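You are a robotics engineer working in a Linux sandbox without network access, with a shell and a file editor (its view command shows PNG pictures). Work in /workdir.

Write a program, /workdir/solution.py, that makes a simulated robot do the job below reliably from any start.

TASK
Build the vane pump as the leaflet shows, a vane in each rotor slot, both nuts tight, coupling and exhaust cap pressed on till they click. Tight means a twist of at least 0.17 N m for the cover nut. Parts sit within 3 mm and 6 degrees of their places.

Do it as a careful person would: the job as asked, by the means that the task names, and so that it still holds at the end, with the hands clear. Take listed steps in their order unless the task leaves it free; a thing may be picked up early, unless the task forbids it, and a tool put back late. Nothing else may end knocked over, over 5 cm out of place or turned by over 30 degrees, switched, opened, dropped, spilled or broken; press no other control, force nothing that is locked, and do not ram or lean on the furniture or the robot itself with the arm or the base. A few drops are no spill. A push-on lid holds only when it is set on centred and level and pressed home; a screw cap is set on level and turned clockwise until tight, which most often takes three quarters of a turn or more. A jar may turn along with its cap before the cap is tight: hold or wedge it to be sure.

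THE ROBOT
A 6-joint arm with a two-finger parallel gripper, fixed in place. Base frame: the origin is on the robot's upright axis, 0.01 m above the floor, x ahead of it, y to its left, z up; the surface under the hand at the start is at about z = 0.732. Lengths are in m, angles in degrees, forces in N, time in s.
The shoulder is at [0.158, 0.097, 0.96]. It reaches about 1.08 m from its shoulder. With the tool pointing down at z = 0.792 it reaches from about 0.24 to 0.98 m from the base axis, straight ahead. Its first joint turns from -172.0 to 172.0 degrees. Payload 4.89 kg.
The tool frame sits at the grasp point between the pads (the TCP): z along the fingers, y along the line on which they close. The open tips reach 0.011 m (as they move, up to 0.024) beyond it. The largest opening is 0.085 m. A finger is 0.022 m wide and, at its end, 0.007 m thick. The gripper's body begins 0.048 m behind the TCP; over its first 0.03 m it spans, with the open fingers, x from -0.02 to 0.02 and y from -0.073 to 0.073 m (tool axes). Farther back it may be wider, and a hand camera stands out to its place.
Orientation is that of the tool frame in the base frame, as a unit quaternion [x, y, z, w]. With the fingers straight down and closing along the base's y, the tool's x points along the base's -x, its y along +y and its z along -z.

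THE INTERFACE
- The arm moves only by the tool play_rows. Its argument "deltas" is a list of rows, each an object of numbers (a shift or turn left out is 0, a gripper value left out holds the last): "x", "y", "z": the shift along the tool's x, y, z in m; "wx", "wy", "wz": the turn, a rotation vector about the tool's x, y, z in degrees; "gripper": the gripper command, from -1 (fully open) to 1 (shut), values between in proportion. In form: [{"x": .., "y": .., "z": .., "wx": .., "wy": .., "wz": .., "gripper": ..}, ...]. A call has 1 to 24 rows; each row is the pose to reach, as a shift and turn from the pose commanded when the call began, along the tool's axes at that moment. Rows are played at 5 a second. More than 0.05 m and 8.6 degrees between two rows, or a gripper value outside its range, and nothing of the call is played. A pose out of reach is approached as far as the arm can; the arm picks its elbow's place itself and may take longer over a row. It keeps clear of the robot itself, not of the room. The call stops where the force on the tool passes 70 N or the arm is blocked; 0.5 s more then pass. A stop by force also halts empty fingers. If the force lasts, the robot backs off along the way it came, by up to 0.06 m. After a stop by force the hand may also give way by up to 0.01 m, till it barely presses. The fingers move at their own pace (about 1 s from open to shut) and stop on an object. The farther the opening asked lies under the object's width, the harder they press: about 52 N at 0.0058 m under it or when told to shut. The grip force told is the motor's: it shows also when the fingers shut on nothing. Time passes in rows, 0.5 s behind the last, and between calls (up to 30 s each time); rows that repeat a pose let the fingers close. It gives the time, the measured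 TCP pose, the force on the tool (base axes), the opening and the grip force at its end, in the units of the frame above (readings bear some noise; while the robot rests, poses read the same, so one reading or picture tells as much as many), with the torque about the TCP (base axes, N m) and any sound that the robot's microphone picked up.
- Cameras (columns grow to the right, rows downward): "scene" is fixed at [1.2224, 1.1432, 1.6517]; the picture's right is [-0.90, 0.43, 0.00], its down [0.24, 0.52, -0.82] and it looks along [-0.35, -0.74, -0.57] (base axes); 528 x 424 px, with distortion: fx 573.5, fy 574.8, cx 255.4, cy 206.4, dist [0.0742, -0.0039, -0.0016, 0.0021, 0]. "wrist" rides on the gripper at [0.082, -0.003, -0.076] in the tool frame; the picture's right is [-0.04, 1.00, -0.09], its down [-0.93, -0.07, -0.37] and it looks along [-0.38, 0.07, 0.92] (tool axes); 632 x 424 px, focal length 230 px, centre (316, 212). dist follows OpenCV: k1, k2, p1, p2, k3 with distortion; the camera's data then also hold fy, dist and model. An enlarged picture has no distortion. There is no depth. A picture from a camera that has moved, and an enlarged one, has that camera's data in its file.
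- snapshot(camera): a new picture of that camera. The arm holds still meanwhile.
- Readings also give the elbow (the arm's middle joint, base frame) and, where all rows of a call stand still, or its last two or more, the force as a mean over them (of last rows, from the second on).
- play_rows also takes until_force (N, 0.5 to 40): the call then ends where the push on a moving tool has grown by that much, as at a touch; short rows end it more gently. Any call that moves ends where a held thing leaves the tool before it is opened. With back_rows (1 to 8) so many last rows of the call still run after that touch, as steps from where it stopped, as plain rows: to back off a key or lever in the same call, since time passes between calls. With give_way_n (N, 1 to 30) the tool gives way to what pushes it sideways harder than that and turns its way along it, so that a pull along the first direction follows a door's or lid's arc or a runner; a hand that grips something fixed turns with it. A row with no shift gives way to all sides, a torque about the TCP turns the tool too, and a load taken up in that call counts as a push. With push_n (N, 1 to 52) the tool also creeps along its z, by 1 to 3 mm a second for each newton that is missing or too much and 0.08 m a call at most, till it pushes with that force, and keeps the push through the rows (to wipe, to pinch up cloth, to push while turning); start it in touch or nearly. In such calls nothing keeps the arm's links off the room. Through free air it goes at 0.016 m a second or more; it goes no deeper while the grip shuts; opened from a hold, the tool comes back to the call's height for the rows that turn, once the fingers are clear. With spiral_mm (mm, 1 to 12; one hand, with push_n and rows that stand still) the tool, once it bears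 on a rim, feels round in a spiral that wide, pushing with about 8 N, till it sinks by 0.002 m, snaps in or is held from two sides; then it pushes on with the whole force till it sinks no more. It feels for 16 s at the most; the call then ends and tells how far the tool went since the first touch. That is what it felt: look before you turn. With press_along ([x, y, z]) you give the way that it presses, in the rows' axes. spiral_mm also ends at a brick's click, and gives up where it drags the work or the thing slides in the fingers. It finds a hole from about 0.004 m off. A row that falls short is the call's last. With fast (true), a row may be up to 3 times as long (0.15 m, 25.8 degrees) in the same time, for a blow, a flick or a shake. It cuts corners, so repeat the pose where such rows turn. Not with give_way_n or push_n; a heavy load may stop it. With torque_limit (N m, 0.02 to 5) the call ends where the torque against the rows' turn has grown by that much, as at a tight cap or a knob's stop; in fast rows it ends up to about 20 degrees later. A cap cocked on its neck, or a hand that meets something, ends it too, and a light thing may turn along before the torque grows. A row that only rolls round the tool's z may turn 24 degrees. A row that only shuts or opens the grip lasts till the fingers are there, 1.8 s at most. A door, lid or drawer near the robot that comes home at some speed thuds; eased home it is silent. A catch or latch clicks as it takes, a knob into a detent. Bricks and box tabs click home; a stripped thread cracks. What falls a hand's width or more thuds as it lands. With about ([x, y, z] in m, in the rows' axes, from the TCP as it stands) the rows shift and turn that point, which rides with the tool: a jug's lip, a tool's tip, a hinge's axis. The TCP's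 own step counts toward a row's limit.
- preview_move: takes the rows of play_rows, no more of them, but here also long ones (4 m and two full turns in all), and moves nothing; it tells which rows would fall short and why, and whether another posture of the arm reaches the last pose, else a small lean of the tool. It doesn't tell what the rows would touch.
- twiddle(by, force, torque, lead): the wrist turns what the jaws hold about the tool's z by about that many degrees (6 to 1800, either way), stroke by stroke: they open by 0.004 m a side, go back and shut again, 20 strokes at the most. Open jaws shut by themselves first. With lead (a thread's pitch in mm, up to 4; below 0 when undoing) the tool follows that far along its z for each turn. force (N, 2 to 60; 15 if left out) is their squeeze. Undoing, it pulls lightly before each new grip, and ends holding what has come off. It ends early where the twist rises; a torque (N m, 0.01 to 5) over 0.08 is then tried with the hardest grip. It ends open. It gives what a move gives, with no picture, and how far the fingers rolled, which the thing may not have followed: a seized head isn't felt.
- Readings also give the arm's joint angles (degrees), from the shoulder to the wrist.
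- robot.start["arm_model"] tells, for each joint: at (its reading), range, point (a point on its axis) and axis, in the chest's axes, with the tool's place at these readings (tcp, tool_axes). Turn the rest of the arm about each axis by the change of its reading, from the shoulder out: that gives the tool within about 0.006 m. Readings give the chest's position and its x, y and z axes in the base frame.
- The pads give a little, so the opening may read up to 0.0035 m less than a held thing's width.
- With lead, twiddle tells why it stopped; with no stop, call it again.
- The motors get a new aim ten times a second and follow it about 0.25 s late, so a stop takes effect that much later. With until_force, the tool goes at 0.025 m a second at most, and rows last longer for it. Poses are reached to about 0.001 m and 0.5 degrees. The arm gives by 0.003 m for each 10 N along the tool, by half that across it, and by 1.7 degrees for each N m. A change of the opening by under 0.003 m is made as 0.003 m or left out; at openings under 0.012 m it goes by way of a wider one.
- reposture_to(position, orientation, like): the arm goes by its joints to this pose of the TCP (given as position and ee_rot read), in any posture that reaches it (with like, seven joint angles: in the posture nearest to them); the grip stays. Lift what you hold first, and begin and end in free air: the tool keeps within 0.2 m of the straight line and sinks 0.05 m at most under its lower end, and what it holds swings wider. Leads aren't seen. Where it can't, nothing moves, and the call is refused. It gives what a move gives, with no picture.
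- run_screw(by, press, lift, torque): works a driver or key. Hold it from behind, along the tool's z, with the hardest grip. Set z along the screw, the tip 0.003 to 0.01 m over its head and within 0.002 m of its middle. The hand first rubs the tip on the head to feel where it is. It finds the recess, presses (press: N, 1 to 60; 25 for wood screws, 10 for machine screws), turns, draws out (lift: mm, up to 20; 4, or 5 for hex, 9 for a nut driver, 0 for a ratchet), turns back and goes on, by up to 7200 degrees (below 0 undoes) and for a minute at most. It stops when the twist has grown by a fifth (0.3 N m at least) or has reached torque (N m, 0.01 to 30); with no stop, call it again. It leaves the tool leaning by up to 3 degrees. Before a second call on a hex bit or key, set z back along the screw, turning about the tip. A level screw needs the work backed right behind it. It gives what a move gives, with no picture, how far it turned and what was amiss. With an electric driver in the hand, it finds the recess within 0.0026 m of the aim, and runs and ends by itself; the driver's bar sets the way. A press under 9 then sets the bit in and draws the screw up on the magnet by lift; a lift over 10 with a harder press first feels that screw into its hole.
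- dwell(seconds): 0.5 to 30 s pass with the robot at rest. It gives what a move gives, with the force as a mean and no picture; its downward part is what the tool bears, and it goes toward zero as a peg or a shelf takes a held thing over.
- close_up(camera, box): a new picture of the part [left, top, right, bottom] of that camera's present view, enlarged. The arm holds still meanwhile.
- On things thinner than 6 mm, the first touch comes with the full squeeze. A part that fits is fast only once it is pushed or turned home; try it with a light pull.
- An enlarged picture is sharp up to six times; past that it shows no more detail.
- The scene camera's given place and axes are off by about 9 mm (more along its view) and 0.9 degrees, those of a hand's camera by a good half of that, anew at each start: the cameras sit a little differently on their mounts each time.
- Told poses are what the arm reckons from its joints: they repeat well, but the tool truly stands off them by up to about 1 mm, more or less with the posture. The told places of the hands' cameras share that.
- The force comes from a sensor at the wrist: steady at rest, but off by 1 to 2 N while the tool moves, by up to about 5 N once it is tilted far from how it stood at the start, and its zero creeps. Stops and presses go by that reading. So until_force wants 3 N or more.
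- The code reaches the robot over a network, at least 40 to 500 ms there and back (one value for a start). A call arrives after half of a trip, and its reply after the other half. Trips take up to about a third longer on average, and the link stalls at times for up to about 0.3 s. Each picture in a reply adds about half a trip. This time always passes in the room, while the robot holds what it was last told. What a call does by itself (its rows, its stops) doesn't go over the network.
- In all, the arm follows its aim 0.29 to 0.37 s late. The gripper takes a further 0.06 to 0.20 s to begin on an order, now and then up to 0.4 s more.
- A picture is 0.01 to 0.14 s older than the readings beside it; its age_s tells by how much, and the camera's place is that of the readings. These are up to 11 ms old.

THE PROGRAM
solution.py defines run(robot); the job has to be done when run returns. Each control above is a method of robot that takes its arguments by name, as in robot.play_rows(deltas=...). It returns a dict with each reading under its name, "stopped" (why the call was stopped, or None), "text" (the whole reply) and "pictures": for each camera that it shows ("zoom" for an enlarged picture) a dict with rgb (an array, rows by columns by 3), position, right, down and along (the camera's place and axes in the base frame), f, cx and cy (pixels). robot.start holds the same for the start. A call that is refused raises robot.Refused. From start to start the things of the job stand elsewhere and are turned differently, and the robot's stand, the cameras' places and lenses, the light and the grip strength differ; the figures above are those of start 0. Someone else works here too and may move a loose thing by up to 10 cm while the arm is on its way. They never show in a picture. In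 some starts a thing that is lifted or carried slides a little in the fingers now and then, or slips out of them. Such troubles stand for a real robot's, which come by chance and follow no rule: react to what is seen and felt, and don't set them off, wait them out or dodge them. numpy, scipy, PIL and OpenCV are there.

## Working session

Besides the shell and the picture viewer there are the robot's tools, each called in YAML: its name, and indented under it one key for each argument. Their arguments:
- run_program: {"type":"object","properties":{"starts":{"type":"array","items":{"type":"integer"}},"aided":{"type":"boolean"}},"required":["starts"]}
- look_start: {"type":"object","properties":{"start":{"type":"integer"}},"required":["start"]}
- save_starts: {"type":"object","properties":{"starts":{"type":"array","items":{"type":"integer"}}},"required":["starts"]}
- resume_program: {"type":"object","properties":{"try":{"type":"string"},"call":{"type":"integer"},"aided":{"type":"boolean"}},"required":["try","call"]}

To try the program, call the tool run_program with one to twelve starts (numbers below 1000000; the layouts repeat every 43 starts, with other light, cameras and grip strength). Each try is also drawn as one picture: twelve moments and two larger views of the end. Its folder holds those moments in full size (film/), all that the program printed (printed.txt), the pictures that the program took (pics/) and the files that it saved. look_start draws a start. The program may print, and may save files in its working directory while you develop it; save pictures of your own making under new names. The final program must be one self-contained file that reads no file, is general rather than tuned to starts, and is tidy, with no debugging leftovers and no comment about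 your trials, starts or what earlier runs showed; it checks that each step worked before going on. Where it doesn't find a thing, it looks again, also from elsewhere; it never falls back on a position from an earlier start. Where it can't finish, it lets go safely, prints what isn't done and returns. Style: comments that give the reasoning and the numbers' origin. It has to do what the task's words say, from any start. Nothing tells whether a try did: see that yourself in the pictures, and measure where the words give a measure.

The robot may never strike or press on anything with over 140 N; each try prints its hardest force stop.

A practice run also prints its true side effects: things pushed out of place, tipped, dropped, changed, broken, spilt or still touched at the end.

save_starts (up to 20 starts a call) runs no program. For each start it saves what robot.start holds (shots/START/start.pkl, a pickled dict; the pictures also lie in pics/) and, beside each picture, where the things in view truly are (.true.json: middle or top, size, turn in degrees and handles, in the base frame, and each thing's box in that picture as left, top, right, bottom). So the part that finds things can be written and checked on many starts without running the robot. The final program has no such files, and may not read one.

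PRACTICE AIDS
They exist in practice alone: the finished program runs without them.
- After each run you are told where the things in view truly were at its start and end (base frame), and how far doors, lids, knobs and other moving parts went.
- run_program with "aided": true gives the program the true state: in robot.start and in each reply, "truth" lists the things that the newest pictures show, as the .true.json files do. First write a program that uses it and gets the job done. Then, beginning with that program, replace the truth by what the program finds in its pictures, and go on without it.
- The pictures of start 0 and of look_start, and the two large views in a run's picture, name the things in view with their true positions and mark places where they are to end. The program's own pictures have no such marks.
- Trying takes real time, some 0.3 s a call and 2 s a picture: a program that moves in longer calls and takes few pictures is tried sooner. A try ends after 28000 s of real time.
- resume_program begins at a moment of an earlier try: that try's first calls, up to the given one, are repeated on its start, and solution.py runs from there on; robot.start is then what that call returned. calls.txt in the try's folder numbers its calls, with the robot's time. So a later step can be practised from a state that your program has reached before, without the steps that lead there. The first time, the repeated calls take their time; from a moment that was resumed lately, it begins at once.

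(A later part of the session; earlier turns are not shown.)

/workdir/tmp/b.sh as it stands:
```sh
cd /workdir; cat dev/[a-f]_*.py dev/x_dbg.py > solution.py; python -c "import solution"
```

```bash
cd /workdir && sed -n 1,330p dev/f_job.py
```

```text
# --------------------------------------------------------------------- job

ROUND = range(0, 360, 15)
ACROSS_FLANGE = [side + off for side in (90, 270) for off in (0, -12, 12, -24, 24)]     # on its two arcs

# Ways to hold a part, in mm: a frame in the part, the closing directions round that frame's z, the
# width, the contact's half breadth and its span along z, how low the fingertips may come on the
# upright part, and a penalty for a second choice.
Grip = namedtuple("Grip", "frame angles width breadth low high floor penalty")


def by_the_ends(length, radius):
    """The grip for a round part that has rolled into a corner."""
    return Grip(pose(UP * length / 2, lying(90).T), (90, 270), length, radius / 2, -radius, radius, 0, 1)


GRIPS = {
    "rotor": [Grip(pose(), (0, 90, 180, 270), 38.1, 0, 1, 26, 6, 0), Grip(pose(), ROUND, 38.4, 0, 1, 26, 6, 0.3),
              by_the_ends(27.2, 16)],
    # Out at the arm's limit only a grip on the wall, one finger in the bore, may lean the right way.
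    "stator": [Grip(pose(), ACROSS_FLANGE, 55.8, 0, 0, 27, 6, 0),
               Grip(pose(UP * 13.75, lying(90, FLAT_SIDE).T), (90, 270), 27.5, 8, 15, 28, 0, 0)]
              + [Grip(pose([x, 0, 0]), (0, 180), 30, 0, 12, 27, 13, 2) for x in (35.3, -35.3)],
    "cover": [Grip(pose(), ACROSS_FLANGE, 55.8, 0, 0, 7.7, 0, 0),
              Grip(pose([0, 3.3, 0]), ROUND, 24.8, 0, 7.7, 16.5, 8.5, 0.5)],
    # A lying vane is pinched by the pads' corners only, and these have to keep off its ends.
    "vane": [Grip(pose(), (90, 270), 3.9, 5, 0, 27, 12, 0), Grip(pose(), (0, 180), 11.5, 1, 3, 24, 12, 0),
             Grip(pose(UP * 13.5, lying(90, 90).T), (90, 270), 27, 1.6, -5.5, 5.5, 0, 1), by_the_ends(27, 2)],
    "nut": [Grip(pose(), ROUND, 24.2, 0, 8, 19, 6, 0), by_the_ends(19.3, 6)],
    "coupling": [Grip(pose(), ROUND, 25.7, 0, 0, 23, 5, 0), by_the_ends(23.1, 11)],
    "cap": [Grip(pose(), ROUND, 20.7, 0, 0, 20, 4, 0), by_the_ends(20.3, 9)],
    "strainer": [Grip(pose(), ROUND, 22.5, 0, 13, 22, 14.5, 0), by_the_ends(22, 6)],
}
LEANS = (0, 10, -10, 20, -20, 28, -28, 35, -35, 42, -42, 48, -48, 55, -55, 60, -60)
REVERSIBLE = ("rotor", "stator", "vane")    # the same either way up

# A grasp: the tool's pose, the opening before it, the part's width in it, the part's own
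# direction that is to point up when it is let go, and whether it can go straight to its seat.
Grasp = namedtuple("Grasp", "cost pose opening width up direct")

# A part's place in the pump, in mm in the frame of the Thing that it is set on: x, y and the
# height of its foot when home, the turns that fit, and how far above home it meets its guide,
# comes to rest unpressed, and may be let go to slide the rest of the way.
Seat = namedtuple("Seat", "on x y z yaws entry rests slides")

THREAD_LEAD = 1.0       # mm a turn
TWIST = 0.3             # N m aimed at; the pads slip on the knurl at 0.3 to 0.6
LEAST_TWIST = 0.22      # N m: the 0.17 asked for, and the sensor's noise
HARDEST_PUSH = 54       # N: push fits take up to 45, and the arm stops at 70
HOME = 1.5 * MM         # heights are felt to about 0.5 mm
TRIES = 10              # grasps for one part, those that only set it up or bring it nearer included


class Job:
    def __init__(self, robot):
        self.arm = Arm(robot)
        self.bench = Bench(self.arm)
        self.grasp = None

    def home(self, seat, yaw):
        return seat.on.pose @ level(np.array([seat.x, seat.y, seat.z]) * MM * self.bench.scale, yaw)

    def above(self, T, mm):
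        return shifted(T, UP * mm * MM * self.bench.scale)

    # ---- planning

    @staticmethod
    def rightings(kind, top, angle):
        """Which of a fallen part's own directions may be turned up next. Now it is top; the pads close at angle."""
        if kind == "stator":    # a flat part, once tipped past its balance, settles by itself
            return [unit(top + UP), unit(top - UP)]
        if kind == "cover":
            return [unit(toward(angle + side) + 0.3 * UP) for side in (90, -90)]
        if top[2] < -0.9:       # the hand can't turn it right over, so it goes on to its side first
            return [toward(angle + side) for side in (90, -90)]
        return [UP, -UP] if kind in REVERSIBLE else [UP]

    def holds(self, thing):
        """Every way to put the pads on a part as it lies, cheapest first: (cost, tool pose, width, up).

        up is None if the part may go straight to its seat. Otherwise it is to be put down
        first, with that direction of its own pointing up.
        """
        k, top, ways = self.bench.scale * MM, thing.pose[2, :3], []
        upright, rolls = top[2] > 0.9, abs(top[2]) < 0.9 and thing.kind not in ("vane", "stator", "cover")
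        for grip in GRIPS[thing.kind]:
            P, tip = thing.pose @ pose(grip.frame[:3, 3] * k, grip.frame[:3, :3]), tip_reach(grip.width * k)
            for angle, lean in itertools.product(grip.angles, LEANS):
                across = P[:3, :3] @ toward(angle)
                if abs(across[2]) > (0.55 if rolls else 0.2):
                    continue
                R = turn(across * lean) @ turn(swing(toward(bearing(across)), across)) @ tool_axes(bearing(across) + 90)
                posture = Posture(pose(apply(P, UP * grip.low * k) - tip * R[:, 2], R))
                if posture.stretch > LONGEST_STRETCH + 0.02 or abs(posture.roll) > 172:
                    continue
                if upright:     # a far part is brought near and taken anew; a nut has to turn about the tool's z
                    direct = top[2] > 0.995 and abs(lean) <= (0 if thing.kind == "nut" else 20)
                    ups = [(0, None)] if direct else [(3, UP)]
                else:           # as a last resort it is only moved, to where there is more room
                    ups = [(3, up) for up in self.rightings(thing.kind, top, angle)] + [(15, top)]
                cost = (grip.penalty + angle_between(R[:, 2], -UP) / 15 + (abs(posture.roll) / 250) ** 2
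                        + ramp(posture.stretch, 0.78, 0.82))
                contact = apply(P, [(UP * z + b * toward(angle + 90)) * k for z in np.arange(grip.low + 0.5, grip.high)
                                    for b in (-grip.breadth, 0, grip.breadth)])
                # The lowest corner of the open fingertips, against the TCP.
                corner = tip * R[2, 2] - 11 * MM * abs(R[2, 0]) - (grip.width / 2 + 10) * k * abs(R[2, 1])
                lowest = thing.foot + max(0.7 * MM, grip.floor * k * upright) - corner
                for z, aside in itertools.product(np.arange(grip.high - 3, grip.low - 2, -2.5), (0, -4, 4, -8, 8)):
                    p = apply(P, UP * z * k) - R @ [aside * MM, 0, tip - 2 * MM]
                    too_low = max(lowest - p[2], 0)
                    p += (UP - across * across[2]) * too_low / (1 - across[2] ** 2)
                    x, _, depth = ((contact - p) @ R).T
                    length = np.sum((np.abs(x) < 10.7 * MM) & (depth < tip)) / 3     # mm of contact on a pad
                    if length >= 2 and not (upright and too_low > 2.5 * k):
                        ways += [(cost + extra + 14 / min(length, 18) + abs(aside) / 30, pose(p, R), grip.width * k, up)
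                                 for extra, up in ups]
        return sorted(ways, key=lambda way: way[0])

    def placing(self, hold, width, opening, seats):
        """The seat and turn with the most room for the hand: (room, seat, the part's pose there)."""
        choices = [(seat, self.home(seat, yaw)) for seat in seats for yaw in seat.yaws]
        best = (-1.0, None, None)
        for seat, home in sorted(choices, key=lambda choice: abs(Posture(choice[1] @ inv(hold)).roll)):
            T = self.above(home @ inv(hold), max(seat.rests, seat.slides, 2))
            if Posture(self.above(T, seat.entry + 25)).possible:
                room = min(self.bench.room(T, width), self.bench.room(T, opening))
                best = max(best, (room, seat, home), key=lambda choice: choice[0])
                if room >= 1:
                    break
        return best

    def plan(self, thing, seats):
        """The best grasp of a part, or None."""
        def room_over_table(up):
            hand = Hand.at(opening)
            heights = apply(inv(hold), hand.points) @ up - (thing.shape.corners @ up).min()
            return min(1.0, ((heights + TABLE_ALLOWANCE) / hand.gaps).min())

        # Standing vanes leave little room between them and the holder's pockets.
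        best, spare = None, (4 if thing.kind == "vane" and thing.pose[2, 2] > 0.99 else 7) * MM
        for cost, T, width, up in self.holds(thing):
            if best and cost >= best.cost:
                break
            opening, hold = width + spare, inv(T) @ thing.pose
            there = room_over_table(UP if up is None else up)
            here = self.bench.room(T, opening, thing) if there > 0.9 else 0
            cost += 2 * (1 - here)
            if (here < 0.2 or best and cost >= best.cost
                    or self.bench.room(self.standoff(T), opening, margin=PASSING) < 1):
                continue
            if up is None:
                at_seat = self.placing(hold, width, opening, seats)[0]
                cost, there, up = (cost, at_seat, None) if at_seat >= 0.3 else (cost + 3, there, UP)
            cost += 2 * (1 - there)
            if best is None or cost < best.cost:
                best = Grasp(cost, T, opening, width, UP if up is None else up, up is None)
        return best

    # ---- handling

    @staticmethod
    def standoff(T):
        """Back along the fingers till they are 45 mm higher, above all that lies on the table."""
        return shifted(T, T[:3, 2] * 0.045 / T[2, 2])

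    def pick(self, kind, seats):
        arm, bench = self.arm, self.bench
        plans = [(self.plan(thing, seats), thing) for thing in bench.of_kind(kind)]
        grasp, thing = min(plans, key=lambda plan: plan[0].cost if plan[0] else np.inf)
        if grasp:
            bench.measure(thing, self.standoff(grasp.pose), grasp.opening)
            first, grasp = grasp, self.plan(thing, seats)
        if not grasp:
            bench.loose.remove(thing)
            raise Lost(f"the fingers have no room round the {kind}", thing.middle)
        T, self.grasp = grasp.pose, grasp
        if norm(turn_vector(T[:3, :3].T @ first.pose[:3, :3])) > 8 or grasp.opening != first.opening:
            bench.travel(self.standoff(T), grasp.opening)
        tips = apply(T, Hand.at(grasp.opening).points)[:, 2].min()
        rise = max(solid.top for solid in thing.solids) - tips + 3 * MM
        start = shifted(T, T[:3, 2] * rise / T[2, 2])
        arm.move(shifted(start, UP * 6 * MM))
        arm.settle(start)
        if arm.feel(T, 5) and norm((arm.pose - T)[:3, 3]) > 1.5 * MM:
            arm.move(self.standoff(T), step=0.015)
            bench.loose.remove(thing)
            raise Lost(f"the fingers met something on the way down to the {kind}", thing.middle)
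        try:
            # The full squeeze tends to flick a lying vane out from under the pads' corners.
            arm.grip(grasp.width - 2.5 * MM if kind == "vane" and thing.pose[2, 2] < 0.9 else 0)
            closed = abs(arm.opening - grasp.width) < 2.5 * MM + grasp.width / 20
        except Trouble:     # the tips reach out as they close, and may bear on something
            closed = False
        if not closed:
            self.release()
            bench.loose.remove(thing)
            raise Lost(f"the fingers did not close on the {kind}", thing.middle)
        bench.loose.remove(thing)
        hold = inv(arm.pose) @ thing.pose
        hold[1, 3] = (inv(T) @ thing.pose)[1, 3]    # closing has centred it between the pads
        arm.held = Thing(kind, thing.shape, hold)
        arm.move(within_reach(shifted(arm.aim, UP * 0.045)), step=0.015)

    def release(self):
        """Opens just enough, and draws the hand back."""
        self.arm.held = None
        self.arm.grip(self.grasp.opening)
        self.arm.move(self.standoff(self.arm.aim), step=0.015)

    def measure_hold(self):
        """Measures how the part sits between the pads, where it may have slid. Returns whether it shows there."""
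        arm, held = self.arm, self.arm.held
        if arm.opening < 6 * MM:    # a vane edge-on between the pads shows too little; touch has to tell
            return True
        T, axes = arm.pose @ held.pose, arm.pose[:3, :3]
        view = arm.close_up(around(apply(arm.pose, held.middle), max(held.shape.radius, 0.014) + 8 * MM))
        pads = apply(arm.pose, [0, 0, tip_reach(arm.opening) - 5 * MM])

        def judged(start, spread, reach):
            seen, share = fit([view], held.shape, start, spread, reach, axes=axes)
            # The larger a slide, the more clearly it has to show.
            doubt = (norm(apply(seen, held.shape.middle) - apply(T, held.shape.middle)) / (60 * MM)
                     + angle_between(seen[:3, 2], T[:3, 2]) / 100)
            return share * (0.5 + colour_match(view, held.shape, seen) / 2) - doubt, seen

        fits = [judged(T, (0.5, 0.3, 0.3, 0.3, 0.4, 2), 1.5 * MM)]
        for shift, pitch in itertools.product((0, -3, 3, 6), (0, -8, 8)):
            start = shifted(turned(T, axes[:, 1] * pitch, pads), axes @ [0.7, 0, 0.7] * shift * MM)
            merit, seen = judged(start, (3, 0.3, 3, 1, 6, 6), 3 * MM)
            fits.append((merit - 0.06, seen))
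        merit, seen = max(fits, key=lambda found: found[0])
        held.put(inv(arm.pose) @ seen)
        return merit > 0.1

    def can_be_righted(self, T):
        """Whether a part that is left on its side at T has room for the hand to lean over its top end."""
        if abs(T[2, 2]) > 0.1:
            return True
        heading = bearing(T[:3, 2])
        R = tool_axes(heading, 35 * toward(heading + 90))
        tool = pose(apply(T, self.arm.held.shape.middle) + 0.01 * UP - 0.02 * R[:, 2], R)
        return all(self.bench.room(T, self.grasp.opening) >= 1 for T in (tool, self.standoff(tool)))

    def put_down(self):
        """Sets the held part on a free piece of table within easy reach. Returns the place."""
        def tool_pose(yaw):
            axes = axes_now @ held.pose[:3, :3]
            R = turn(UP * yaw) @ turn(swing(axes @ self.grasp.up, UP)) @ axes
            return held.shape.resting(R, spot, bench.table) @ inv(held.pose)

        def suits(yaw):
            T = shifted(tool_pose(yaw), UP * 3 * MM)
            return (Posture(T).stretch > 0.3 and Posture(shifted(T, UP * 0.1)).possible
                    and bench.room(T, self.grasp.opening, load=held) >= 1 and self.can_be_righted(T @ held.pose))

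        arm, bench, held = self.arm, self.bench, self.arm.held
        free = np.min([solid.gap(bench.spots) for solid in bench.solids()], 0) - held.shape.radius
        cost = (4 * ramp(free, 0.09, -0.02) + ramp(norm((bench.spots - SHOULDER)[:, :2], axis=1), 0.72, EASY_REACH[1])
                + 3 * norm(bench.spots - arm.pose[:3, 3], axis=1))
        axes_now, refused = arm.pose[:3, :3], []
        for spot in (bench.spots[k] for k in np.argsort(cost) if free[k] > -0.4 * held.shape.radius):
            yaw = next(filter(suits, sorted(range(-165, 181, 15), key=abs)), None)
            if yaw is None or any(norm(spot - other) < 0.05 for other in refused):
                continue
            bench.travel(shifted(tool_pose(yaw), UP * 0.043))
            self.measure_hold()
            T = tool_pose(yaw)
            arm.move(shifted(T, UP * 0.035))
            arm.feel(shifted(T, -UP * 6 * MM), 4)
            # An early touch is something that lies there unseen or, if it recurs, a hold that was misjudged.
            if arm.pose[2, 3] - T[2, 3] < (3 + 2 * len(refused)) * MM:
                self.release()
                return spot
            refused.append(spot)
            arm.move(shifted(T, UP * 0.045))
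        raise Trouble(f"there is no free place to put the {held.kind} down")

    def insert(self, seats):
        """Sets the held part on a seat and lets go. Returns the seat and the part as it should lie there."""
        def fingers_fit(mm):
            return all(bench.room(self.above(T, max(mm, 1)), width) > 0.2 for width in (grasp.width, grasp.opening))

        arm, bench, held, grasp = self.arm, self.bench, self.arm.held, self.grasp
        for _ in range(3):
            room, seat, home = self.placing(held.pose, grasp.width, grasp.opening, seats)
            if room < 0.15:
                break
            bench.travel(self.above(home @ inv(held.pose), seat.entry + 22))
            if not self.measure_hold():
                raise Trouble(f"the {held.kind} has slid off the pads")
            T = home @ inv(held.pose)
            lowest = next(filter(fingers_fit, np.arange(-2, seat.entry - 2, 0.5)), None)
            if lowest is None:
                continue
            arm.move(self.above(T, seat.entry + 12))
            # Seat and part are measured from one posture, so that the arm's own error drops out.
            view = arm.close_up(apply(seat.on.pose, seat.on.shape.corners * 1.1))
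            seen, share = fit([view], seat.on.shape, seat.on.pose, (0.5, 0.5, 0, 0, 0, 0.2), MM,
                              bench.blockers(seat.on.middle, seat.on) + held.shape.at(arm.pose @ held.pose))
            if share > 0.35:
                T = seen @ inv(seat.on.pose) @ T
            arm.settle(self.above(T, seat.entry + 5))
            if (self.catch_thread(T) if held.kind == "nut" else
                    self.lower(T, lowest, max(lowest, seat.rests) + 1.5)):
                self.release()
                return seat, Thing(held.kind, held.shape, home)
            arm.move(self.above(T, seat.entry + 22), step=0.01)
        raise Trouble(f"the {held.kind} did not go on")

    def lower(self, T, lowest, enough):
        """Lowers the held part toward its home pose T. Returns whether it got down far enough."""
        arm = self.arm

        def is_down():
            return arm.pose[2, 3] < self.above(T, enough)[2, 3]

        arm.feel(self.above(T, lowest), 6)
        if not is_down():
            arm.play([arm.aim] * 4, push_n=10, spiral_mm=2.5, press_along=(-UP @ T[:3, :3]).tolist())
            if not is_down():
                arm.feel(shifted(arm.pose, UP * (self.above(T, lowest) - arm.pose)[2, 3]), 6)
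        return is_down()

    def catch_thread(self, T):
        """Feels the held nut on to its stud and gives it a quarter turn. Returns whether it then bears a light pull.

        It may slip on by as little as 1 mm, so its height alone would not tell.
        """
        arm = self.arm
```

```bash
cd /workdir && sed -n 331,607p dev/f_job.py; cat dev/x_dbg.py
```

```text
        if not arm.feel(T, 4):
            return False
        arm.play([arm.aim] * 4, push_n=8, spiral_mm=2.5)
        axis = apply(arm.pose, arm.held.middle)
        arm.play([turned(arm.aim, -UP * angle, axis) for angle in np.arange(7.5, 91, 7.5)], push_n=4)
        height = arm.pose[2, 3]
        arm.feel(shifted(arm.aim, UP * 6 * MM), 11)
        return arm.pose[2, 3] - height < 2 * MM

    def slid_out(self, slot):
        """Looks how far a vane stands out of its slot, in mm. None if the slot shows no vane, from two sides."""
        bench, rotor, k = self.bench, slot.on, self.bench.scale * MM
        radii = np.arange(6, 27, 0.1)
        lines = [(np.outer(radii, toward(slot.yaws[0])) + aside * toward(slot.yaws[0] + 90) + 27 * UP) * k
                 for aside in (0, 4.5, -4.5)]
        for spin in (0, 90):
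            bench.look_into(apply(rotor.pose, lines[0].mean(0)), spin)
            view = self.arm.close_up(apply(rotor.pose, ring(30, 27) * k))
            seen, _ = fit([view], rotor.shape, rotor.pose, (1, 1, 0, 0, 0, 4), 1.5 * MM,
                          bench.blockers(rotor.middle, rotor))
            rotor.put(pose(rotor.pose[:3, 3], seen[:3, :3]))
            top, left, right = (view.palette(view.colour_at(apply(seen, line)))["brown"] > 0.5 for line in lines)
            # Its top is 11.5 mm long. One that lies across the slot shows on the rotor's face as well.
            if 85 < top.sum() < 150 and (left | right)[radii < 18].sum() < 20:
                return radii[top].mean() - VANE_RADIUS
        return None

    def seen_on(self, kind, T):
        """The part as a Thing, if a picture shows it within 3 mm of a pose; else None."""
        arm, shape = self.arm, self.bench.shapes[kind]
        view = arm.close_up(around(apply(T, shape.middle), max(shape.radius, 0.014) + 8 * MM))
        quality, seen = locate(view, shape, [T], 4 * MM, self.bench.blockers(apply(T, shape.middle)))
        if quality > 0.25 and norm((seen - T)[:3, 3]) < 3 * MM:
            return Thing(kind, shape, pose(T[:3, 3], seen[:3, :3]))     # its guide leaves it play to turn only
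        return None

    def find_seated(self, kind, seats):
        """Looks at the pump from two sides for a part on one of the seats. Returns (seat, Thing) or None."""
        if kind == "vane":
            for slot in seats:
                out = self.slid_out(slot)
                if out is not None:
                    T = self.home(slot, slot.yaws[0])
                    return slot, Thing(kind, self.bench.shapes[kind], shifted(T, T[:3, 0] * out * MM))
            return None
        for spin in (0, 90):
            self.bench.look_into(self.above(self.home(seats[0], 0), 27)[:3, 3], spin)
            for seat in seats:
                thing = self.seen_on(kind, self.above(self.home(seat, seat.yaws[0]), seat.rests))
                if thing:
                    return seat, thing
        return None

    def bring(self, kind, seats):
        """One grasp of a part. Returns where it was let go, and (seat, Thing) if it was felt to go on."""
        try:
            self.pick(kind, seats)
            if self.grasp.direct:
                seat, thing = self.insert(seats)
                return thing.middle, (seat, thing)
        except Trouble as trouble:
            if not self.arm.held:
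                raise
            print(f"{trouble}; taking it anew")
        return self.put_down(), None

    def set_on(self, kind, seats, fasten=None):
        """Brings a part of a kind to one of the seats and fastens it. Strikes the seat off and returns the part."""
        bench, near = self.bench, None
        for _ in range(TRIES):
            if near is not None or not bench.of_kind(kind):
                bench.search(kind, near)
            if not bench.of_kind(kind):
                raise Trouble(f"no {kind} was found")
            try:
                near, felt = self.bring(kind, seats)
            except Lost as lost:
                print(f"{lost}; looking again")
                near, felt = lost.place, None
            seats.sort(key=lambda seat: norm((self.home(seat, 0)[:3, 3] - near)[:2]))
            if norm((self.home(seats[0], 0)[:3, 3] - near)[:2]) > 0.02:
                continue
            captive = felt and felt[0].entry - felt[0].slides > 20      # so far down its guide, it can't have come off
            seated = self.find_seated(kind, seats) or captive and felt
            if seated:
                seat, thing = seated
                bench.fitted.append(thing)
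                if fasten is None or fasten(seat, thing):
                    seats.remove(seat)
                    return thing
                print(f"the {kind} came off again; looking for it")
                bench.fitted.remove(thing)
        raise Trouble(f"the {kind} could not be fitted")

    def walk_in(self, slot, out):
        """Sets one corner of a fingertip on a vane that has slid out by some mm, and walks it back in.

        Drawn straight it would only tip. Swung to and fro within the rotor's play, its foot slides and follows.
        """
        arm, bench, k, hub = self.arm, self.bench, self.bench.scale * MM, slot.on.pose[:3, 3]
        heading, opening, ways = yaw_of(slot.on.pose) + slot.yaws[0], 0.06, []
        centred = heading - wrap(heading - yaw_of(bench.base.pose) - SQUARE_YAW, 90)
        spot = (VANE_RADIUS + out + 3) * k * toward(heading)    # weight on its outer half keeps it upright
        for spin, side in itertools.product((90, -90), (15, -15)):
            R = tool_axes(heading + spin, 12 * toward(heading + 90) + side * toward(heading))
            corners = rectangle(11 * MM, opening / 2 + 6.5 * MM, tip_reach(opening)) @ R.T
            ways.append(pose(hub + spot + 27 * k * UP - corners[corners[:, 2].argmin()], R))
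        T = max(ways, key=lambda T: bench.room(self.above(T, 4), opening) - abs(Posture(T).roll) / 1000)
        bench.travel(self.above(T, 45), opening)
        arm.settle(self.above(T, 5))
        arm.feel(self.above(T, -2), 3)
        touch = arm.pose[2, 3]
        for inward in np.arange(1.5, out + 1.5, 0.75):
            reach, level_with = norm(spot) - inward * k, shifted(T, UP * (arm.aim - T)[2, 3])
            swings = [shifted(level_with, reach * toward(centred + angle) - spot)
                      for angle in (6, 6, 6, 0, -6, -6, -6, 0)]
            arm.play(3 * swings, push_n=4, press_along=(-UP @ T[:3, :3]).tolist())
            if arm.pose[2, 3] < touch - 2 * MM:     # it is sliding off the vane's edge
                break
        arm.move(shifted(arm.aim, UP * 0.045), step=0.01)

    def tuck_in(self, slots):
        """On the bore's wide side a vane may slide out by up to 6 mm as it lands. Brings all such back."""
        for tries_left in range(12, -1, -1):
            outs = [self.slid_out(slot) for slot in slots]
            if None in outs:
                raise Trouble("a slot shows no vane any more")
            # Of the 3 mm allowed, the pictures' own error may take 1.
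            if max(outs) < (1.8 if tries_left else 2.8):
                print("The vanes stand out by " + ", ".join(f"{out:.1f}" for out in outs) + " mm.")
                return
            if tries_left:
                self.walk_in(slots[np.argmax(outs)], max(outs))
        raise Trouble(f"a vane still stands {max(outs):.1f} mm out of its slot")

    def straight_over(self, thing, height, openings, roll):
        """The tool on a fitted part's axis with its tips at a height, turned to where it has most room."""
        def worth(T):
            return self.bench.room(T, openings[1], thing, margin=6 * MM) - abs(Posture(T).roll - roll) / 400

        p = np.r_[thing.pose[:2, 3], height + tip_reach(openings[0])]
        return max((pose(p, tool_axes(heading)) for heading in ROUND), key=worth)

    def touch_top(self, seat, thing):
        """Sets the shut fingertips on a seated part. Returns the pose that they have when it is home."""
        T = self.straight_over(thing, self.home(seat, 0)[2, 3] + thing.shape.height, (0, 0), 0)
        self.bench.travel(self.above(T, seat.rests + 20), 0)
        self.arm.feel(self.above(T, -3), 4)
        return T

    def run_down(self, nut):
        """Turns a nut till the twist rises. Returns the twist that it then holds in the hardest grip."""
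        arm, k = self.arm, self.bench.scale * MM
        width = GRIPS["nut"][0].width * k
        # Tips 8 mm up the nut stay clear of the cover's boss when it is down.
        T = self.straight_over(nut, nut.pose[2, 3] + 8 * k, (width, width + 8 * MM), -50)
        self.bench.travel(shifted(T, UP * 0.03), width + 8 * MM)
        arm.settle(shifted(T, UP * 0.015))
        arm.feel(T, 5)
        for _ in range(4):      # it takes 5 to 7 turns
            if arm.note(arm.robot.twiddle(by=1080, force=15, torque=TWIST, lead=THREAD_LEAD))["stopped"]:
                break
        arm.grip(0)
        slack, twist = arm.twist, 0.0
        for _ in range(15):
            arm.play([turned(arm.aim, -UP * 2.5, arm.aim[:3, 3])] * 2)
            twist = max(twist, arm.twist - slack)
            if twist > TWIST:
                break
        arm.grip(width + 8 * MM)
        arm.move(self.standoff(arm.aim), step=0.015)
        return twist

    def tighten(self, seat, nut):
        """Runs a nut down its stud, and checks its twist and its height. Returns False if it isn't there."""
        for _ in range(3):
            twist = self.run_down(nut)
            T = self.touch_top(seat, nut)
            proud = self.arm.pose[2, 3] - T[2, 3]
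            self.arm.move(self.above(T, 50), step=0.015)
            nut.put(shifted(self.home(seat, 0), UP * max(proud, 0)))
            if proud < -HOME:
                return False
            if twist > LEAST_TWIST and proud < HOME:
                print(f"A nut is tight, at {twist:.2f} N m.")
                return True
        raise Trouble(f"a nut holds {twist:.2f} N m and stands {proud / MM:.1f} mm over the cover")

    def press(self, seat, thing):
        """Presses a push fit home with the shut fingertips, since in the grip it would slide before it clicks.

        Returns False if it isn't there.
        """
        arm, slack = self.arm, self.arm.push
        T = self.touch_top(seat, thing)
        # The arm gives, so the push grows by only about 4 N a step.
        for _ in range(30):
            proud = arm.pose[2, 3] - T[2, 3]
            clicked = any("snap" in sound or "click" in sound for sound in arm.sounds)
            if arm.push - slack > (20 if clicked and proud < HOME / 2 else HARDEST_PUSH) or proud < -HOME:
                break
            with contextlib.suppress(Trouble):      # the jolt of the click may trip the arm's own stop
                arm.play([shifted(arm.aim, -UP * 2 * MM)])
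        arm.move(self.above(T, 70), step=0.015)
        thing.put(self.home(seat, 0))
        if proud < -HOME and not clicked:
            return False
        if proud > HOME:
            raise Trouble(f"the {thing.kind} stands {proud / MM:.1f} mm short of home")
        print(f"The {thing.kind} " + ("clicked home." if clicked else "is home, though no click was heard."))
        return True

    # ---- the leaflet's steps

    def steps(self):
        """Does the job, and yields the name of each step when it is done."""
        bench = self.bench
        bench.find_pump()
        bench.survey()
        base, cover = bench.base, DECK + 27.5
        squares = [SQUARE_YAW + quarter for quarter in (0, 90, 180, 270)]
        rotor = self.set_on("rotor", [Seat(base, 0, SHAFT_Y, DECK, squares, SHAFT_TOP - DECK, 0, 0)])
        yield "rotor"
        self.set_on("stator", [Seat(base, 0, STUD_Y, DECK, (0, 180), STUD_TOP - DECK, 0, 0)])
        yield "stator"
        # At 13.8 mm from the shaft a vane clears both the slot's root and the bore's near side.
        slots = [Seat(rotor, *13.8 * toward(angle)[:2], 0.3, (angle, angle + 180), 27.2, 0, 18)
                 for angle in (0, 90, 180, 270)]
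        empty = list(slots)
        while empty:
            self.set_on("vane", empty)
        self.tuck_in(slots)
        yield "vanes"
        self.set_on("cover", [Seat(base, 0, STUD_Y, cover, (0,), SHAFT_TOP - cover, 0, 0)])
        yield "cover"
        studs = [Seat(base, x, STUD_Y, cover + 8.3, ROUND, STUD_TOP - cover - 8.3, 5.5, 0) for x in (STUD_X, -STUD_X)]
        while studs:
            self.set_on("nut", studs, self.tighten)
            yield "nut"
        for kind, seat in (("coupling", Seat(base, 0, SHAFT_Y, 85.6, ROUND, SHAFT_TOP - 85.6, 7.5, 0)),
                           ("cap", Seat(base, PORT_X, PORT_Y, 52, ROUND, NIPPLE_TOP - 52, 1.7, 0))):
            self.arm.sounds.clear()
            self.set_on(kind, [seat], self.press)
            yield kind
        self.set_on("strainer", [Seat(base, -PORT_X, PORT_Y, INLET_TOP - 13, ROUND, 13, 0, 0)])
        yield "strainer"

    def stand_clear(self):
        """Puts down what is still held, and lifts the open hand well above the work."""
        arm, bench = self.arm, self.bench
        if bench.base is None:
            return
        try:
            if arm.held:
                self.put_down()
        except Trouble as trouble:
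            print(trouble)
            if arm.held:
                arm.feel(shifted(arm.pose, UP * (bench.table - arm.pose[2, 3])), 4)
                self.release()
        arm.move(within_reach(shifted(arm.aim, UP * max(0.0, bench.table + 0.25 - arm.aim[2, 3]))))
        bench.travel(within_reach(pose(apply(bench.base.pose, [0, -0.12, 0.36]), tool_axes(bench.front))), FULL_OPENING)


def run(robot):
    job = Job(robot)
    to_do = ["rotor", "stator", "vanes", "cover", "nut", "nut", "coupling", "cap", "strainer"]
    try:
        for done in job.steps():
            to_do.remove(done)
    except Exception as trouble:    # whatever it is, the hand still has to let go safely
        print(f"Stopped: {trouble}.")
    try:
        job.stand_clear()
    except (Trouble, robot.Refused) as trouble:
        print(f"The hand may not be clear: {trouble}.")
    print("Not fitted: " + ", ".join(to_do) + "." if to_do else "The pump is built.")


# ---- dev only: logs calls and method results
import pickle,time as _t,traceback
LOG=[];EV=[];TAG=[''];np.set_printoptions(suppress=True,precision=1,linewidth=200)
NAMES={'slotted rotor':'rotor','iron stator':'stator','pump cover':'cover','pump vane':'vane','inlet strainer':'strainer','cover nut':'nut','drive coupling':'coupling','exhaust cap':'cap','vane holder':'holder','leaflet':'leaflet'}
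def ev(*a): EV.append(f"{len(LOG)} "+' '.join(f'{x:.2f}' if isinstance(x,float) else str(x) for x in a))
class Spy:
    def __init__(s,robot): s.r=robot;s.start=robot.start;s.Refused=robot.Refused
    def __getattr__(s,name):
        f=getattr(s.r,name)
        def call(**kw):
            r=f(**kw);q=dict(r);q['pictures']={k:dict(p,rgb=cv2.imencode('.jpg',np.asarray(p['rgb']),[1,95])[1]) for k,p in r['pictures'].items()}
            LOG.append(dict(call=name,kw=kw,reply=q,tag=TAG[-1]))
            x=[l[:200] for l in r['text'].split('\n') if name not in('close_up','snapshot') and 'as was asked' not in l and l.split(':')[0] not in('stops so far','strokes','mean force',"joints allow a turn about the tool's z of",'time','position','ee_rot','contact_force','moment','grip_width','grip_force','joint angles','elbow','chest position','chest axes')]
            if x: ev('   !',TAG[-1],x)
            return r
        return call
JOB=[]
def truth(kind,T,shape):
    c=apply(T,shape.middle);ts=[t for t in LOG[-1]['reply'].get('truth') or [] if NAMES.get(t['name'])==kind]
    if not ts: return ''
    t=min(ts,key=lambda t:norm(t['centre']-c))
    return f"err{(c-t['centre'])/MM} yaw{wrap(yaw_of(T)-t['yaw']-90*(kind=='vane'),KINDS[kind].period or 1e-3):.0f} tilt{angle_between(T[:3,2],UP):.0f}/{t['tilt']}"
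def pf(p): return (apply(inv(JOB[0].bench.base.pose),p)/MM).round()
def hook(cls,name,after=None,before=None):
    f=getattr(cls,name)
    def g(*a,**k):
        TAG.append(name);b=before(*a) if before else None;t=_t.process_time()
        try: r=f(*a,**k)
        except Trouble as e:
            if not hasattr(e,'told'): e.told=1;ev('RAISE',name,e)
            raise
        except Exception as e:
            if not hasattr(e,'told'): e.told=1;ev('RAISE CRASH',traceback.format_exc())
            raise
        finally: TAG.pop()
        if after: after(r,b,*a)
        if name=='plan' and _t.process_time()-t>3: ev('slow plan',_t.process_time()-t)
        return r
    setattr(cls,name,g)
hook(Job,'__init__',lambda r,b,s,*a:JOB.append(s))
hook(Bench,'find_pump',lambda r,b,s:ev('pump',s.base.pose[:3,3]/MM,float(yaw_of(s.base.pose)),float(s.scale)))
hook(Bench,'admit',lambda r,b,s,t:t and ev('  admit' if r else '  reject',t.kind,float(t.quality),pf(t.middle),truth(t.kind,t.pose,t.shape) if r else ''))
hook(Bench,'survey',lambda r,b,s:ev('survey missing',{k:s.missing(k) for k in KINDS if s.missing(k)},'leaflets',len(s.leaflets),'spots',len(s.spots),pf(s.spots).min(0)[:2],pf(s.spots).max(0)[:2]))
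hook(Bench,'search',lambda r,b,s,k,*a:ev('SEARCH',k,r))
hook(Job,'set_on');hook(Job,'tuck_in');hook(Bench,'scan');hook(Bench,'examine');hook(Bench,'travel');hook(Job,'insert');hook(Job,'tighten',lambda *a:ev('tight'));hook(Job,'press',lambda r,b,s,seat,t:ev('pressed',LOG[-2]['reply']['contact_force'],float((LOG[-2]['reply']['position'][2]-tip_reach(0)-t.pose[2,3]-t.shape.height)/MM),truth(t.kind,t.pose,t.shape)))
hook(Bench,'measure',lambda r,b,s,t,*a:ev('measure',t.kind,min(TRI[-4:],key=lambda q:norm(q[1][:3,3]-t.pose[:3,3]))[0],(t.middle-b)/MM,truth(t.kind,t.pose,t.shape)),lambda s,t,*a:t.middle)
hook(Job,'pick',lambda r,b,s,k,*a:ev('picked',k,'cost',float(s.grasp.cost),'lean',round(norm(heading_and_lean(s.grasp.pose)[1])),'direct',s.grasp.direct,'w',s.arm.opening/MM,'H',s.arm.held.middle/MM))
hook(Job,'measure_hold',lambda r,b,s:ev('  hold',(s.arm.held.middle-apply(b,s.arm.held.shape.middle))/MM,turn_vector(s.arm.held.pose[:3,:3]@b[:3,:3].T),truth(s.arm.held.kind,s.arm.pose@s.arm.held.pose,s.arm.held.shape)) or LOG[-1].update(H0=b,H=s.arm.held.pose,T=s.arm.pose,w=s.arm.opening,kind=s.arm.held.kind),lambda s:s.arm.held.pose)
hook(Job,'lower',lambda r,b,s,T,lo,en:ev('  lower' if r else '  LOWER FAILED',(s.arm.pose-T)[:3,3]/MM,float(lo),float(en),'sight',b),lambda *a:LASTFIT[0])
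hook(Job,'catch_thread',lambda r,b,s,T:ev('  thread' if r else '  THREAD FAILED',(s.arm.pose-T)[:3,3]/MM,'sight',b),lambda *a:LASTFIT[0])
hook(Job,'touch_top',lambda r,b,s,*a:ev('  top',float((s.arm.pose-r)[2,3]/MM)))
hook(Job,'put_down',lambda r,b,s:ev('put_down',pf(r)))
hook(Job,'seen_on',lambda r,b,s,k,T:LAST[0]>0.03 and ev('  seen' if r else '  unseen',k,LAST[0],(LAST[1]-T)[:2,3]/MM,truth(k,LAST[1],s.bench.shapes[k]) if r else ''))
def vt(slot):
    F=slot.on.pose@level((0,0,0),slot.yaws[0]);ts=[t for t in LOG[-1]['reply'].get('truth') or [] if t['name']=='pump vane']
    if not ts: return ''
    t=min(ts,key=lambda t:norm(t['centre']-apply(F,[0.017,0,0.013])))
    return f"true {apply(inv(F),t['centre'])[0]/JOB[0].bench.scale/MM-13.45:.1f}"
hook(Job,'slid_out',lambda r,b,s,slot:ev('  out' if r is not None else '  unseen vane',slot.yaws[0],r and float(r),vt(slot)))
hook(Job,'walk_in',lambda r,b,s,slot,out:ev('WALK',slot.yaws[0],float(out)))
LAST=[0,0];LASTFIT=[0];_locate=locate;_fit=fit
def locate(*a):
    r=_locate(*a);LAST[:]=float(r[0]),r[1];return r
def fit(v,s,T,*a,**k):
    r=_fit(v,s,T,*a,**k);LASTFIT[0]=f'{r[1]:.2f} {(r[0]-T)[:2,3]/MM}';return r
TRI=[];_tri=triangulate
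def triangulate(*a):
    r=_tri(*a);TRI.append((float(r[0]),r[1]));return r
_run=run
def run(robot):
    t=_t.time()
    try: _run(Spy(robot))
    except Exception: print(traceback.format_exc()[-300:]);EV.append('RAISE '+traceback.format_exc())
    j=JOB[0];b=j.bench
    print('real %d cpu %d'%(_t.time()-t,_t.process_time()))
    open('events.txt','w').write('\n'.join(EV)+'\n')
    pickle.dump(dict(log=LOG,pal=j.arm.palette and j.arm.palette.__dict__,E=j.arm.mount_error,mount=j.arm.mount,B=b.base and b.base.pose,s=b.scale,leaflets=[l.corners for l in b.leaflets],loose=[(t.kind,t.pose) for t in b.loose],fitted=[(t.kind,t.pose) for t in b.fitted]),open('log.pkl','wb'))
```

```bash
cd /workdir && sh tmp/b.sh && awk 'length>120' dev/[a-f]_*.py; ls runs | tail -5
```

```text
042_start109
042_start115
042_start123
042_start88
042_start97
```

run_program:
  starts: [18,23,37,5,12,20]
  aided: true

```text
start 18: the program ran to its end; ended at 978 s after 402 calls; force stops 0; side effects: none; picture: runs/043_start18/film.png
truly, at the start (base frame, m): slotted rotor middle [0.678, -0.202, 0.759], turned -82.0 degrees; iron stator middle [0.616, -0.128, 0.759], turned -166.0 degrees; pump cover middle [1.004, 0.261, 0.754], turned -56.0 degrees; pump vane middle [0.925, 0.168, 0.767], turned 159.0 degrees; pump vane middle [0.952, 0.155, 0.767], turned 158.0 degrees; pump vane middle [0.985, 0.127, 0.767], turned 154.0 degrees; pump vane middle [1.019, 0.119, 0.767], turned -28.0 degrees; inlet strainer middle [0.775, -0.126, 0.757], turned -46.0 degrees; cover nut middle [0.844, 0.251, 0.755], turned -119.0 degrees; cover nut middle [0.647, -0.248, 0.755], turned 158.0 degrees; drive coupling middle [0.642, -0.033, 0.757], turned 22.0 degrees; exhaust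 cap middle [0.803, 0.126, 0.756], turned 22.0 degrees
truly, at the end (base frame, m): iron stator middle [0.83, 0.013, 0.801], turned -137.0 degrees; pump cover middle [0.83, 0.013, 0.824], turned -137.0 degrees; inlet strainer middle [0.898, -0.01, 0.808], turned -1.0 degrees; cover nut middle [0.8, -0.015, 0.834], turned -65.0 degrees; cover nut middle [0.86, 0.041, 0.834], turned -92.0 degrees; drive coupling middle [0.833, 0.01, 0.845], turned 18.0 degrees; exhaust cap middle [0.849, -0.057, 0.809], turned 21.0 degrees; vane holder middle [0.96, 0.154, 0.754], turned -33.0 degrees
The vanes stand out by 0.1, 0.3, 1.2, 0.0 mm.
A nut is tight, at 0.33 N m.
A nut is tight, at 0.33 N m.
The coupling clicked home.
The cap clicked home.
The pump is built.
real 859 cpu 34

start 23: the program ran to its end; ended at 1234 s after 598 calls; force stops 0; side effects: none; picture: runs/043_start23/film.png
truly, at the start (base frame, m): slotted rotor middle [0.789, -0.084, 0.765], turned -122.0 degrees; iron stator middle [1.049, 0.19, 0.766], turned 149.0 degrees; pump cover middle [0.992, 0.389, 0.76], turned -146.0 degrees; pump vane middle [0.787, 0.086, 0.773], turned 67.0 degrees; pump vane middle [0.765, 0.054, 0.773], turned 62.0 degrees; pump vane middle [0.747, 0.015, 0.773], turned 52.0 degrees; pump vane middle [0.74, -0.007, 0.773], turned 69.0 degrees; inlet strainer middle [1.024, 0.281, 0.763], turned 157.0 degrees; cover nut middle [0.611, -0.074, 0.762], turned 26.0 degrees; cover nut middle [0.651, 0.068, 0.762], turned -114.0 degrees; drive coupling middle [0.708, -0.117, 0.764], turned 130.0 degrees; exhaust cap middle [0.849, 0.014, 0.762], turned -5.0 degrees
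truly, at the end (base frame, m): iron stator middle [0.893, 0.145, 0.806], turned -132.0 degrees; pump cover middle [0.893, 0.145, 0.828], turned -132.0 degrees; inlet strainer middle [1.166, 0.571, 0.762], turned 127.0 degrees; cover nut middle [0.919, 0.175, 0.839], turned -2.0 degrees; cover nut middle [0.867, 0.115, 0.839], turned -147.0 degrees; drive coupling middle [0.896, 0.143, 0.849], turned 145.0 degrees; exhaust cap middle [0.917, 0.079, 0.814], turned 13.0 degrees; vane holder middle [0.76, 0.055, 0.76], turned -114.0 degrees
the stator slipped out of the fingers; looking again
The vanes stand out by 0.6, 0.3, 0.1, 0.2 mm.
the cover slipped out of the fingers; looking again
A nut is tight, at 0.34 N m.
A nut is tight, at 0.32 N m.
The coupling clicked home.
The cap clicked home.
the fingers have no room round the strainer; looking again
the fingers have no room round the strainer; looking again
the fingers have no room round the strainer; looking again
the fingers have no room round the strainer; looking again
the fingers have no room round the strainer; looking again
the fingers have no room round the strainer; looking again
the fingers have no room round the strainer; looking again
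the fingers have no room round the strainer; looking again
the fingers have no room round the strainer; looking again
the fingers have no room round the strainer; looking again
Stopped: the strainer could not be fitted.
Not fitted: strainer.
real 1023 cpu 68

start 37: the program ran to its end; ended at 1291 s after 536 calls; force stops 0; side effects: none; picture: runs/043_start37/film.png
truly, at the start (base frame, m): slotted rotor middle [0.519, -0.187, 0.762], turned 46.0 degrees; iron stator middle [0.746, 0.088, 0.762], turned -26.0 degrees; pump cover middle [0.946, 0.234, 0.756], turned 17.0 degrees; pump vane middle [0.611, -0.223, 0.77], turned 33.0 degrees; pump vane middle [0.596, -0.233, 0.77], turned -144.0 degrees; pump vane middle [0.581, -0.254, 0.77], turned 32.0 degrees; pump vane middle [0.555, -0.279, 0.77], turned -140.0 degrees; inlet strainer middle [0.573, -0.131, 0.759], turned 62.0 degrees; cover nut middle [0.907, 0.021, 0.758], turned 67.0 degrees; cover nut middle [0.494, -0.309, 0.758], turned 66.0 degrees; drive coupling middle [0.727, -0.173, 0.76], turned -94.0 degrees; exhaust cap middle [0.843, 0.078, 0.758], turned -153.0 degrees
truly, at the end (base frame, m): iron stator middle [0.788, -0.052, 0.803], turned 41.0 degrees; pump cover middle [0.788, -0.052, 0.825], turned -140.0 degrees; inlet strainer middle [0.853, -0.078, 0.81], turned 115.0 degrees; cover nut middle [0.818, -0.026, 0.835], turned 61.0 degrees; cover nut middle [0.758, -0.078, 0.835], turned 102.0 degrees; drive coupling middle [0.79, -0.055, 0.846], turned -64.0 degrees; exhaust cap middle [0.803, -0.121, 0.811], turned -171.0 degrees
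the vane slipped out of the fingers; looking again
the vane slipped out of the fingers; looking again
The vanes stand out by 0.7, 0.9, 0.2, 0.1 mm.
the cover is not where it was seen; looking again
A nut is tight, at 0.35 N m.
A nut is tight, at 0.36 N m.
The coupling clicked home.
The cap clicked home.
The pump is built.
real 1039 cpu 70

start 5: the program ran to its end; ended at 1014 s after 417 calls; force stops 0; side effects: none; picture: runs/043_start5/film.png
truly, at the start (base frame, m): slotted rotor middle [0.803, 0.219, 0.752], turned -87.0 degrees; iron stator middle [0.825, 0.404, 0.753], turned -172.0 degrees; pump cover middle [0.973, 0.357, 0.747], turned 163.0 degrees; pump vane middle [0.695, -0.042, 0.76], turned 54.0 degrees; pump vane middle [0.647, -0.077, 0.76], turned 36.0 degrees; pump vane middle [0.63, -0.093, 0.76], turned -139.0 degrees; pump vane middle [0.619, -0.115, 0.76], turned 54.0 degrees; inlet strainer middle [0.763, 0.282, 0.75], turned 39.0 degrees; cover nut middle [0.497, 0.004, 0.749], turned -112.0 degrees; cover nut middle [0.613, 0.207, 0.749], turned 112.0 degrees; drive coupling middle [0.628, 0.037, 0.751], turned 156.0 degrees; exhaust cap middle [0.493, -0.13, 0.749], turned 21.0 degrees
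truly, at the end (base frame, m): iron stator middle [0.72, 0.132, 0.793], turned -133.0 degrees; pump cover middle [0.72, 0.131, 0.814], turned -132.0 degrees; inlet strainer middle [0.787, 0.114, 0.8], turned 26.0 degrees; cover nut middle [0.746, 0.16, 0.824], turned 82.0 degrees; cover nut middle [0.693, 0.103, 0.824], turned -78.0 degrees; drive coupling middle [0.722, 0.129, 0.835], turned 177.0 degrees; exhaust cap middle [0.742, 0.066, 0.801], turned 40.0 degrees
The vanes stand out by 0.4, 0.1, 0.2, 0.2 mm.
the nut is not where it was seen; looking again
A nut is tight, at 0.42 N m.
A nut is tight, at 0.34 N m.
The coupling clicked home.
The cap clicked home.
The pump is built.
real 823 cpu 34

start 12: the program ran to its end; ended at 1165 s after 446 calls; force stops 0; side effects: none; picture: runs/043_start12/film.png
truly, at the start (base frame, m): slotted rotor middle [0.717, 0.054, 0.746], turned -91.0 degrees; iron stator middle [0.912, 0.195, 0.746], turned -142.0 degrees; pump cover middle [1.07, 0.296, 0.741], turned -170.0 degrees; pump vane middle [0.717, -0.041, 0.753], turned -164.0 degrees; pump vane middle [0.685, -0.046, 0.753], turned 37.0 degrees; pump vane middle [0.659, -0.065, 0.753], turned 20.0 degrees; pump vane middle [0.635, -0.061, 0.753], turned 20.0 degrees; inlet strainer middle [0.696, -0.213, 0.744], turned 3.0 degrees; cover nut middle [0.687, -0.147, 0.742], turned -106.0 degrees; cover nut middle [0.975, 0.012, 0.742], turned 84.0 degrees; drive coupling middle [0.673, 0.073, 0.744], turned 153.0 degrees; exhaust cap middle [0.851, -0.1, 0.743], turned -119.0 degrees; vane holder middle [0.682, -0.043, 0.741], turned -160.0 degrees
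truly, at the end (base frame, m): iron stator middle [0.839, 0.065, 0.785], turned -136.0 degrees; pump cover middle [0.839, 0.065, 0.806], turned -136.0 degrees; inlet strainer middle [0.903, 0.043, 0.792], turned 62.0 degrees; cover nut middle [0.866, 0.091, 0.816], turned -119.0 degrees; cover nut middle [0.811, 0.038, 0.816], turned 95.0 degrees; drive coupling middle [0.841, 0.062, 0.826], turned 156.0 degrees; exhaust cap middle [0.857, 0.0, 0.794], turned -121.0 degrees; vane holder middle [0.682, -0.043, 0.741], turned -160.0 degrees
The vanes stand out by 0.7, 1.1, 0.2, 0.1 mm.
A nut is tight, at 0.41 N m.
A nut is tight, at 0.33 N m.
The coupling clicked home.
The cap clicked home.
The pump is built.
real 923 cpu 40

start 20: the program ran to its end; ended at 941 s after 401 calls; force stops 0; side effects: none; picture: runs/043_start20/film.png
truly, at the start (base frame, m): slotted rotor middle [0.214, 0.667, 0.747], turned 142.0 degrees; iron stator middle [0.353, 0.366, 0.747], turned 108.0 degrees; pump cover middle [0.361, 0.948, 0.741], turned -177.0 degrees; pump vane middle [0.359, 0.822, 0.755], turned 179.0 degrees; pump vane middle [0.395, 0.825, 0.755], turned 164.0 degrees; pump vane middle [0.418, 0.815, 0.755], turned 174.0 degrees; pump vane middle [0.435, 0.808, 0.755], turned -178.0 degrees; inlet strainer middle [0.477, 0.234, 0.744], turned 46.0 degrees; cover nut middle [0.214, 0.596, 0.743], turned -148.0 degrees; cover nut middle [0.445, 0.451, 0.743], turned 131.0 degrees; drive coupling middle [0.289, 0.716, 0.745], turned 114.0 degrees; exhaust cap middle [0.314, 0.191, 0.743], turned -70.0 degrees; leaflet middle [0.656, 0.343, 0.856], turned 92.0 degrees
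truly, at the end (base frame, m): iron stator middle [0.366, 0.571, 0.789], turned 92.0 degrees; pump cover middle [0.366, 0.572, 0.811], turned -87.0 degrees; inlet strainer middle [0.427, 0.608, 0.796], turned 152.0 degrees; cover nut middle [0.367, 0.531, 0.821], turned -122.0 degrees; cover nut middle [0.364, 0.612, 0.821], turned 177.0 degrees; drive coupling middle [0.369, 0.572, 0.832], turned 99.0 degrees; exhaust cap middle [0.43, 0.54, 0.797], turned -36.0 degrees
The vanes stand out by 0.4, 0.4, 0.1, 0.0 mm.
A nut is tight, at 0.33 N m.
A nut is tight, at 0.35 N m.
The coupling clicked home.
The cap clicked home.
The pump is built.
real 781 cpu 35
```

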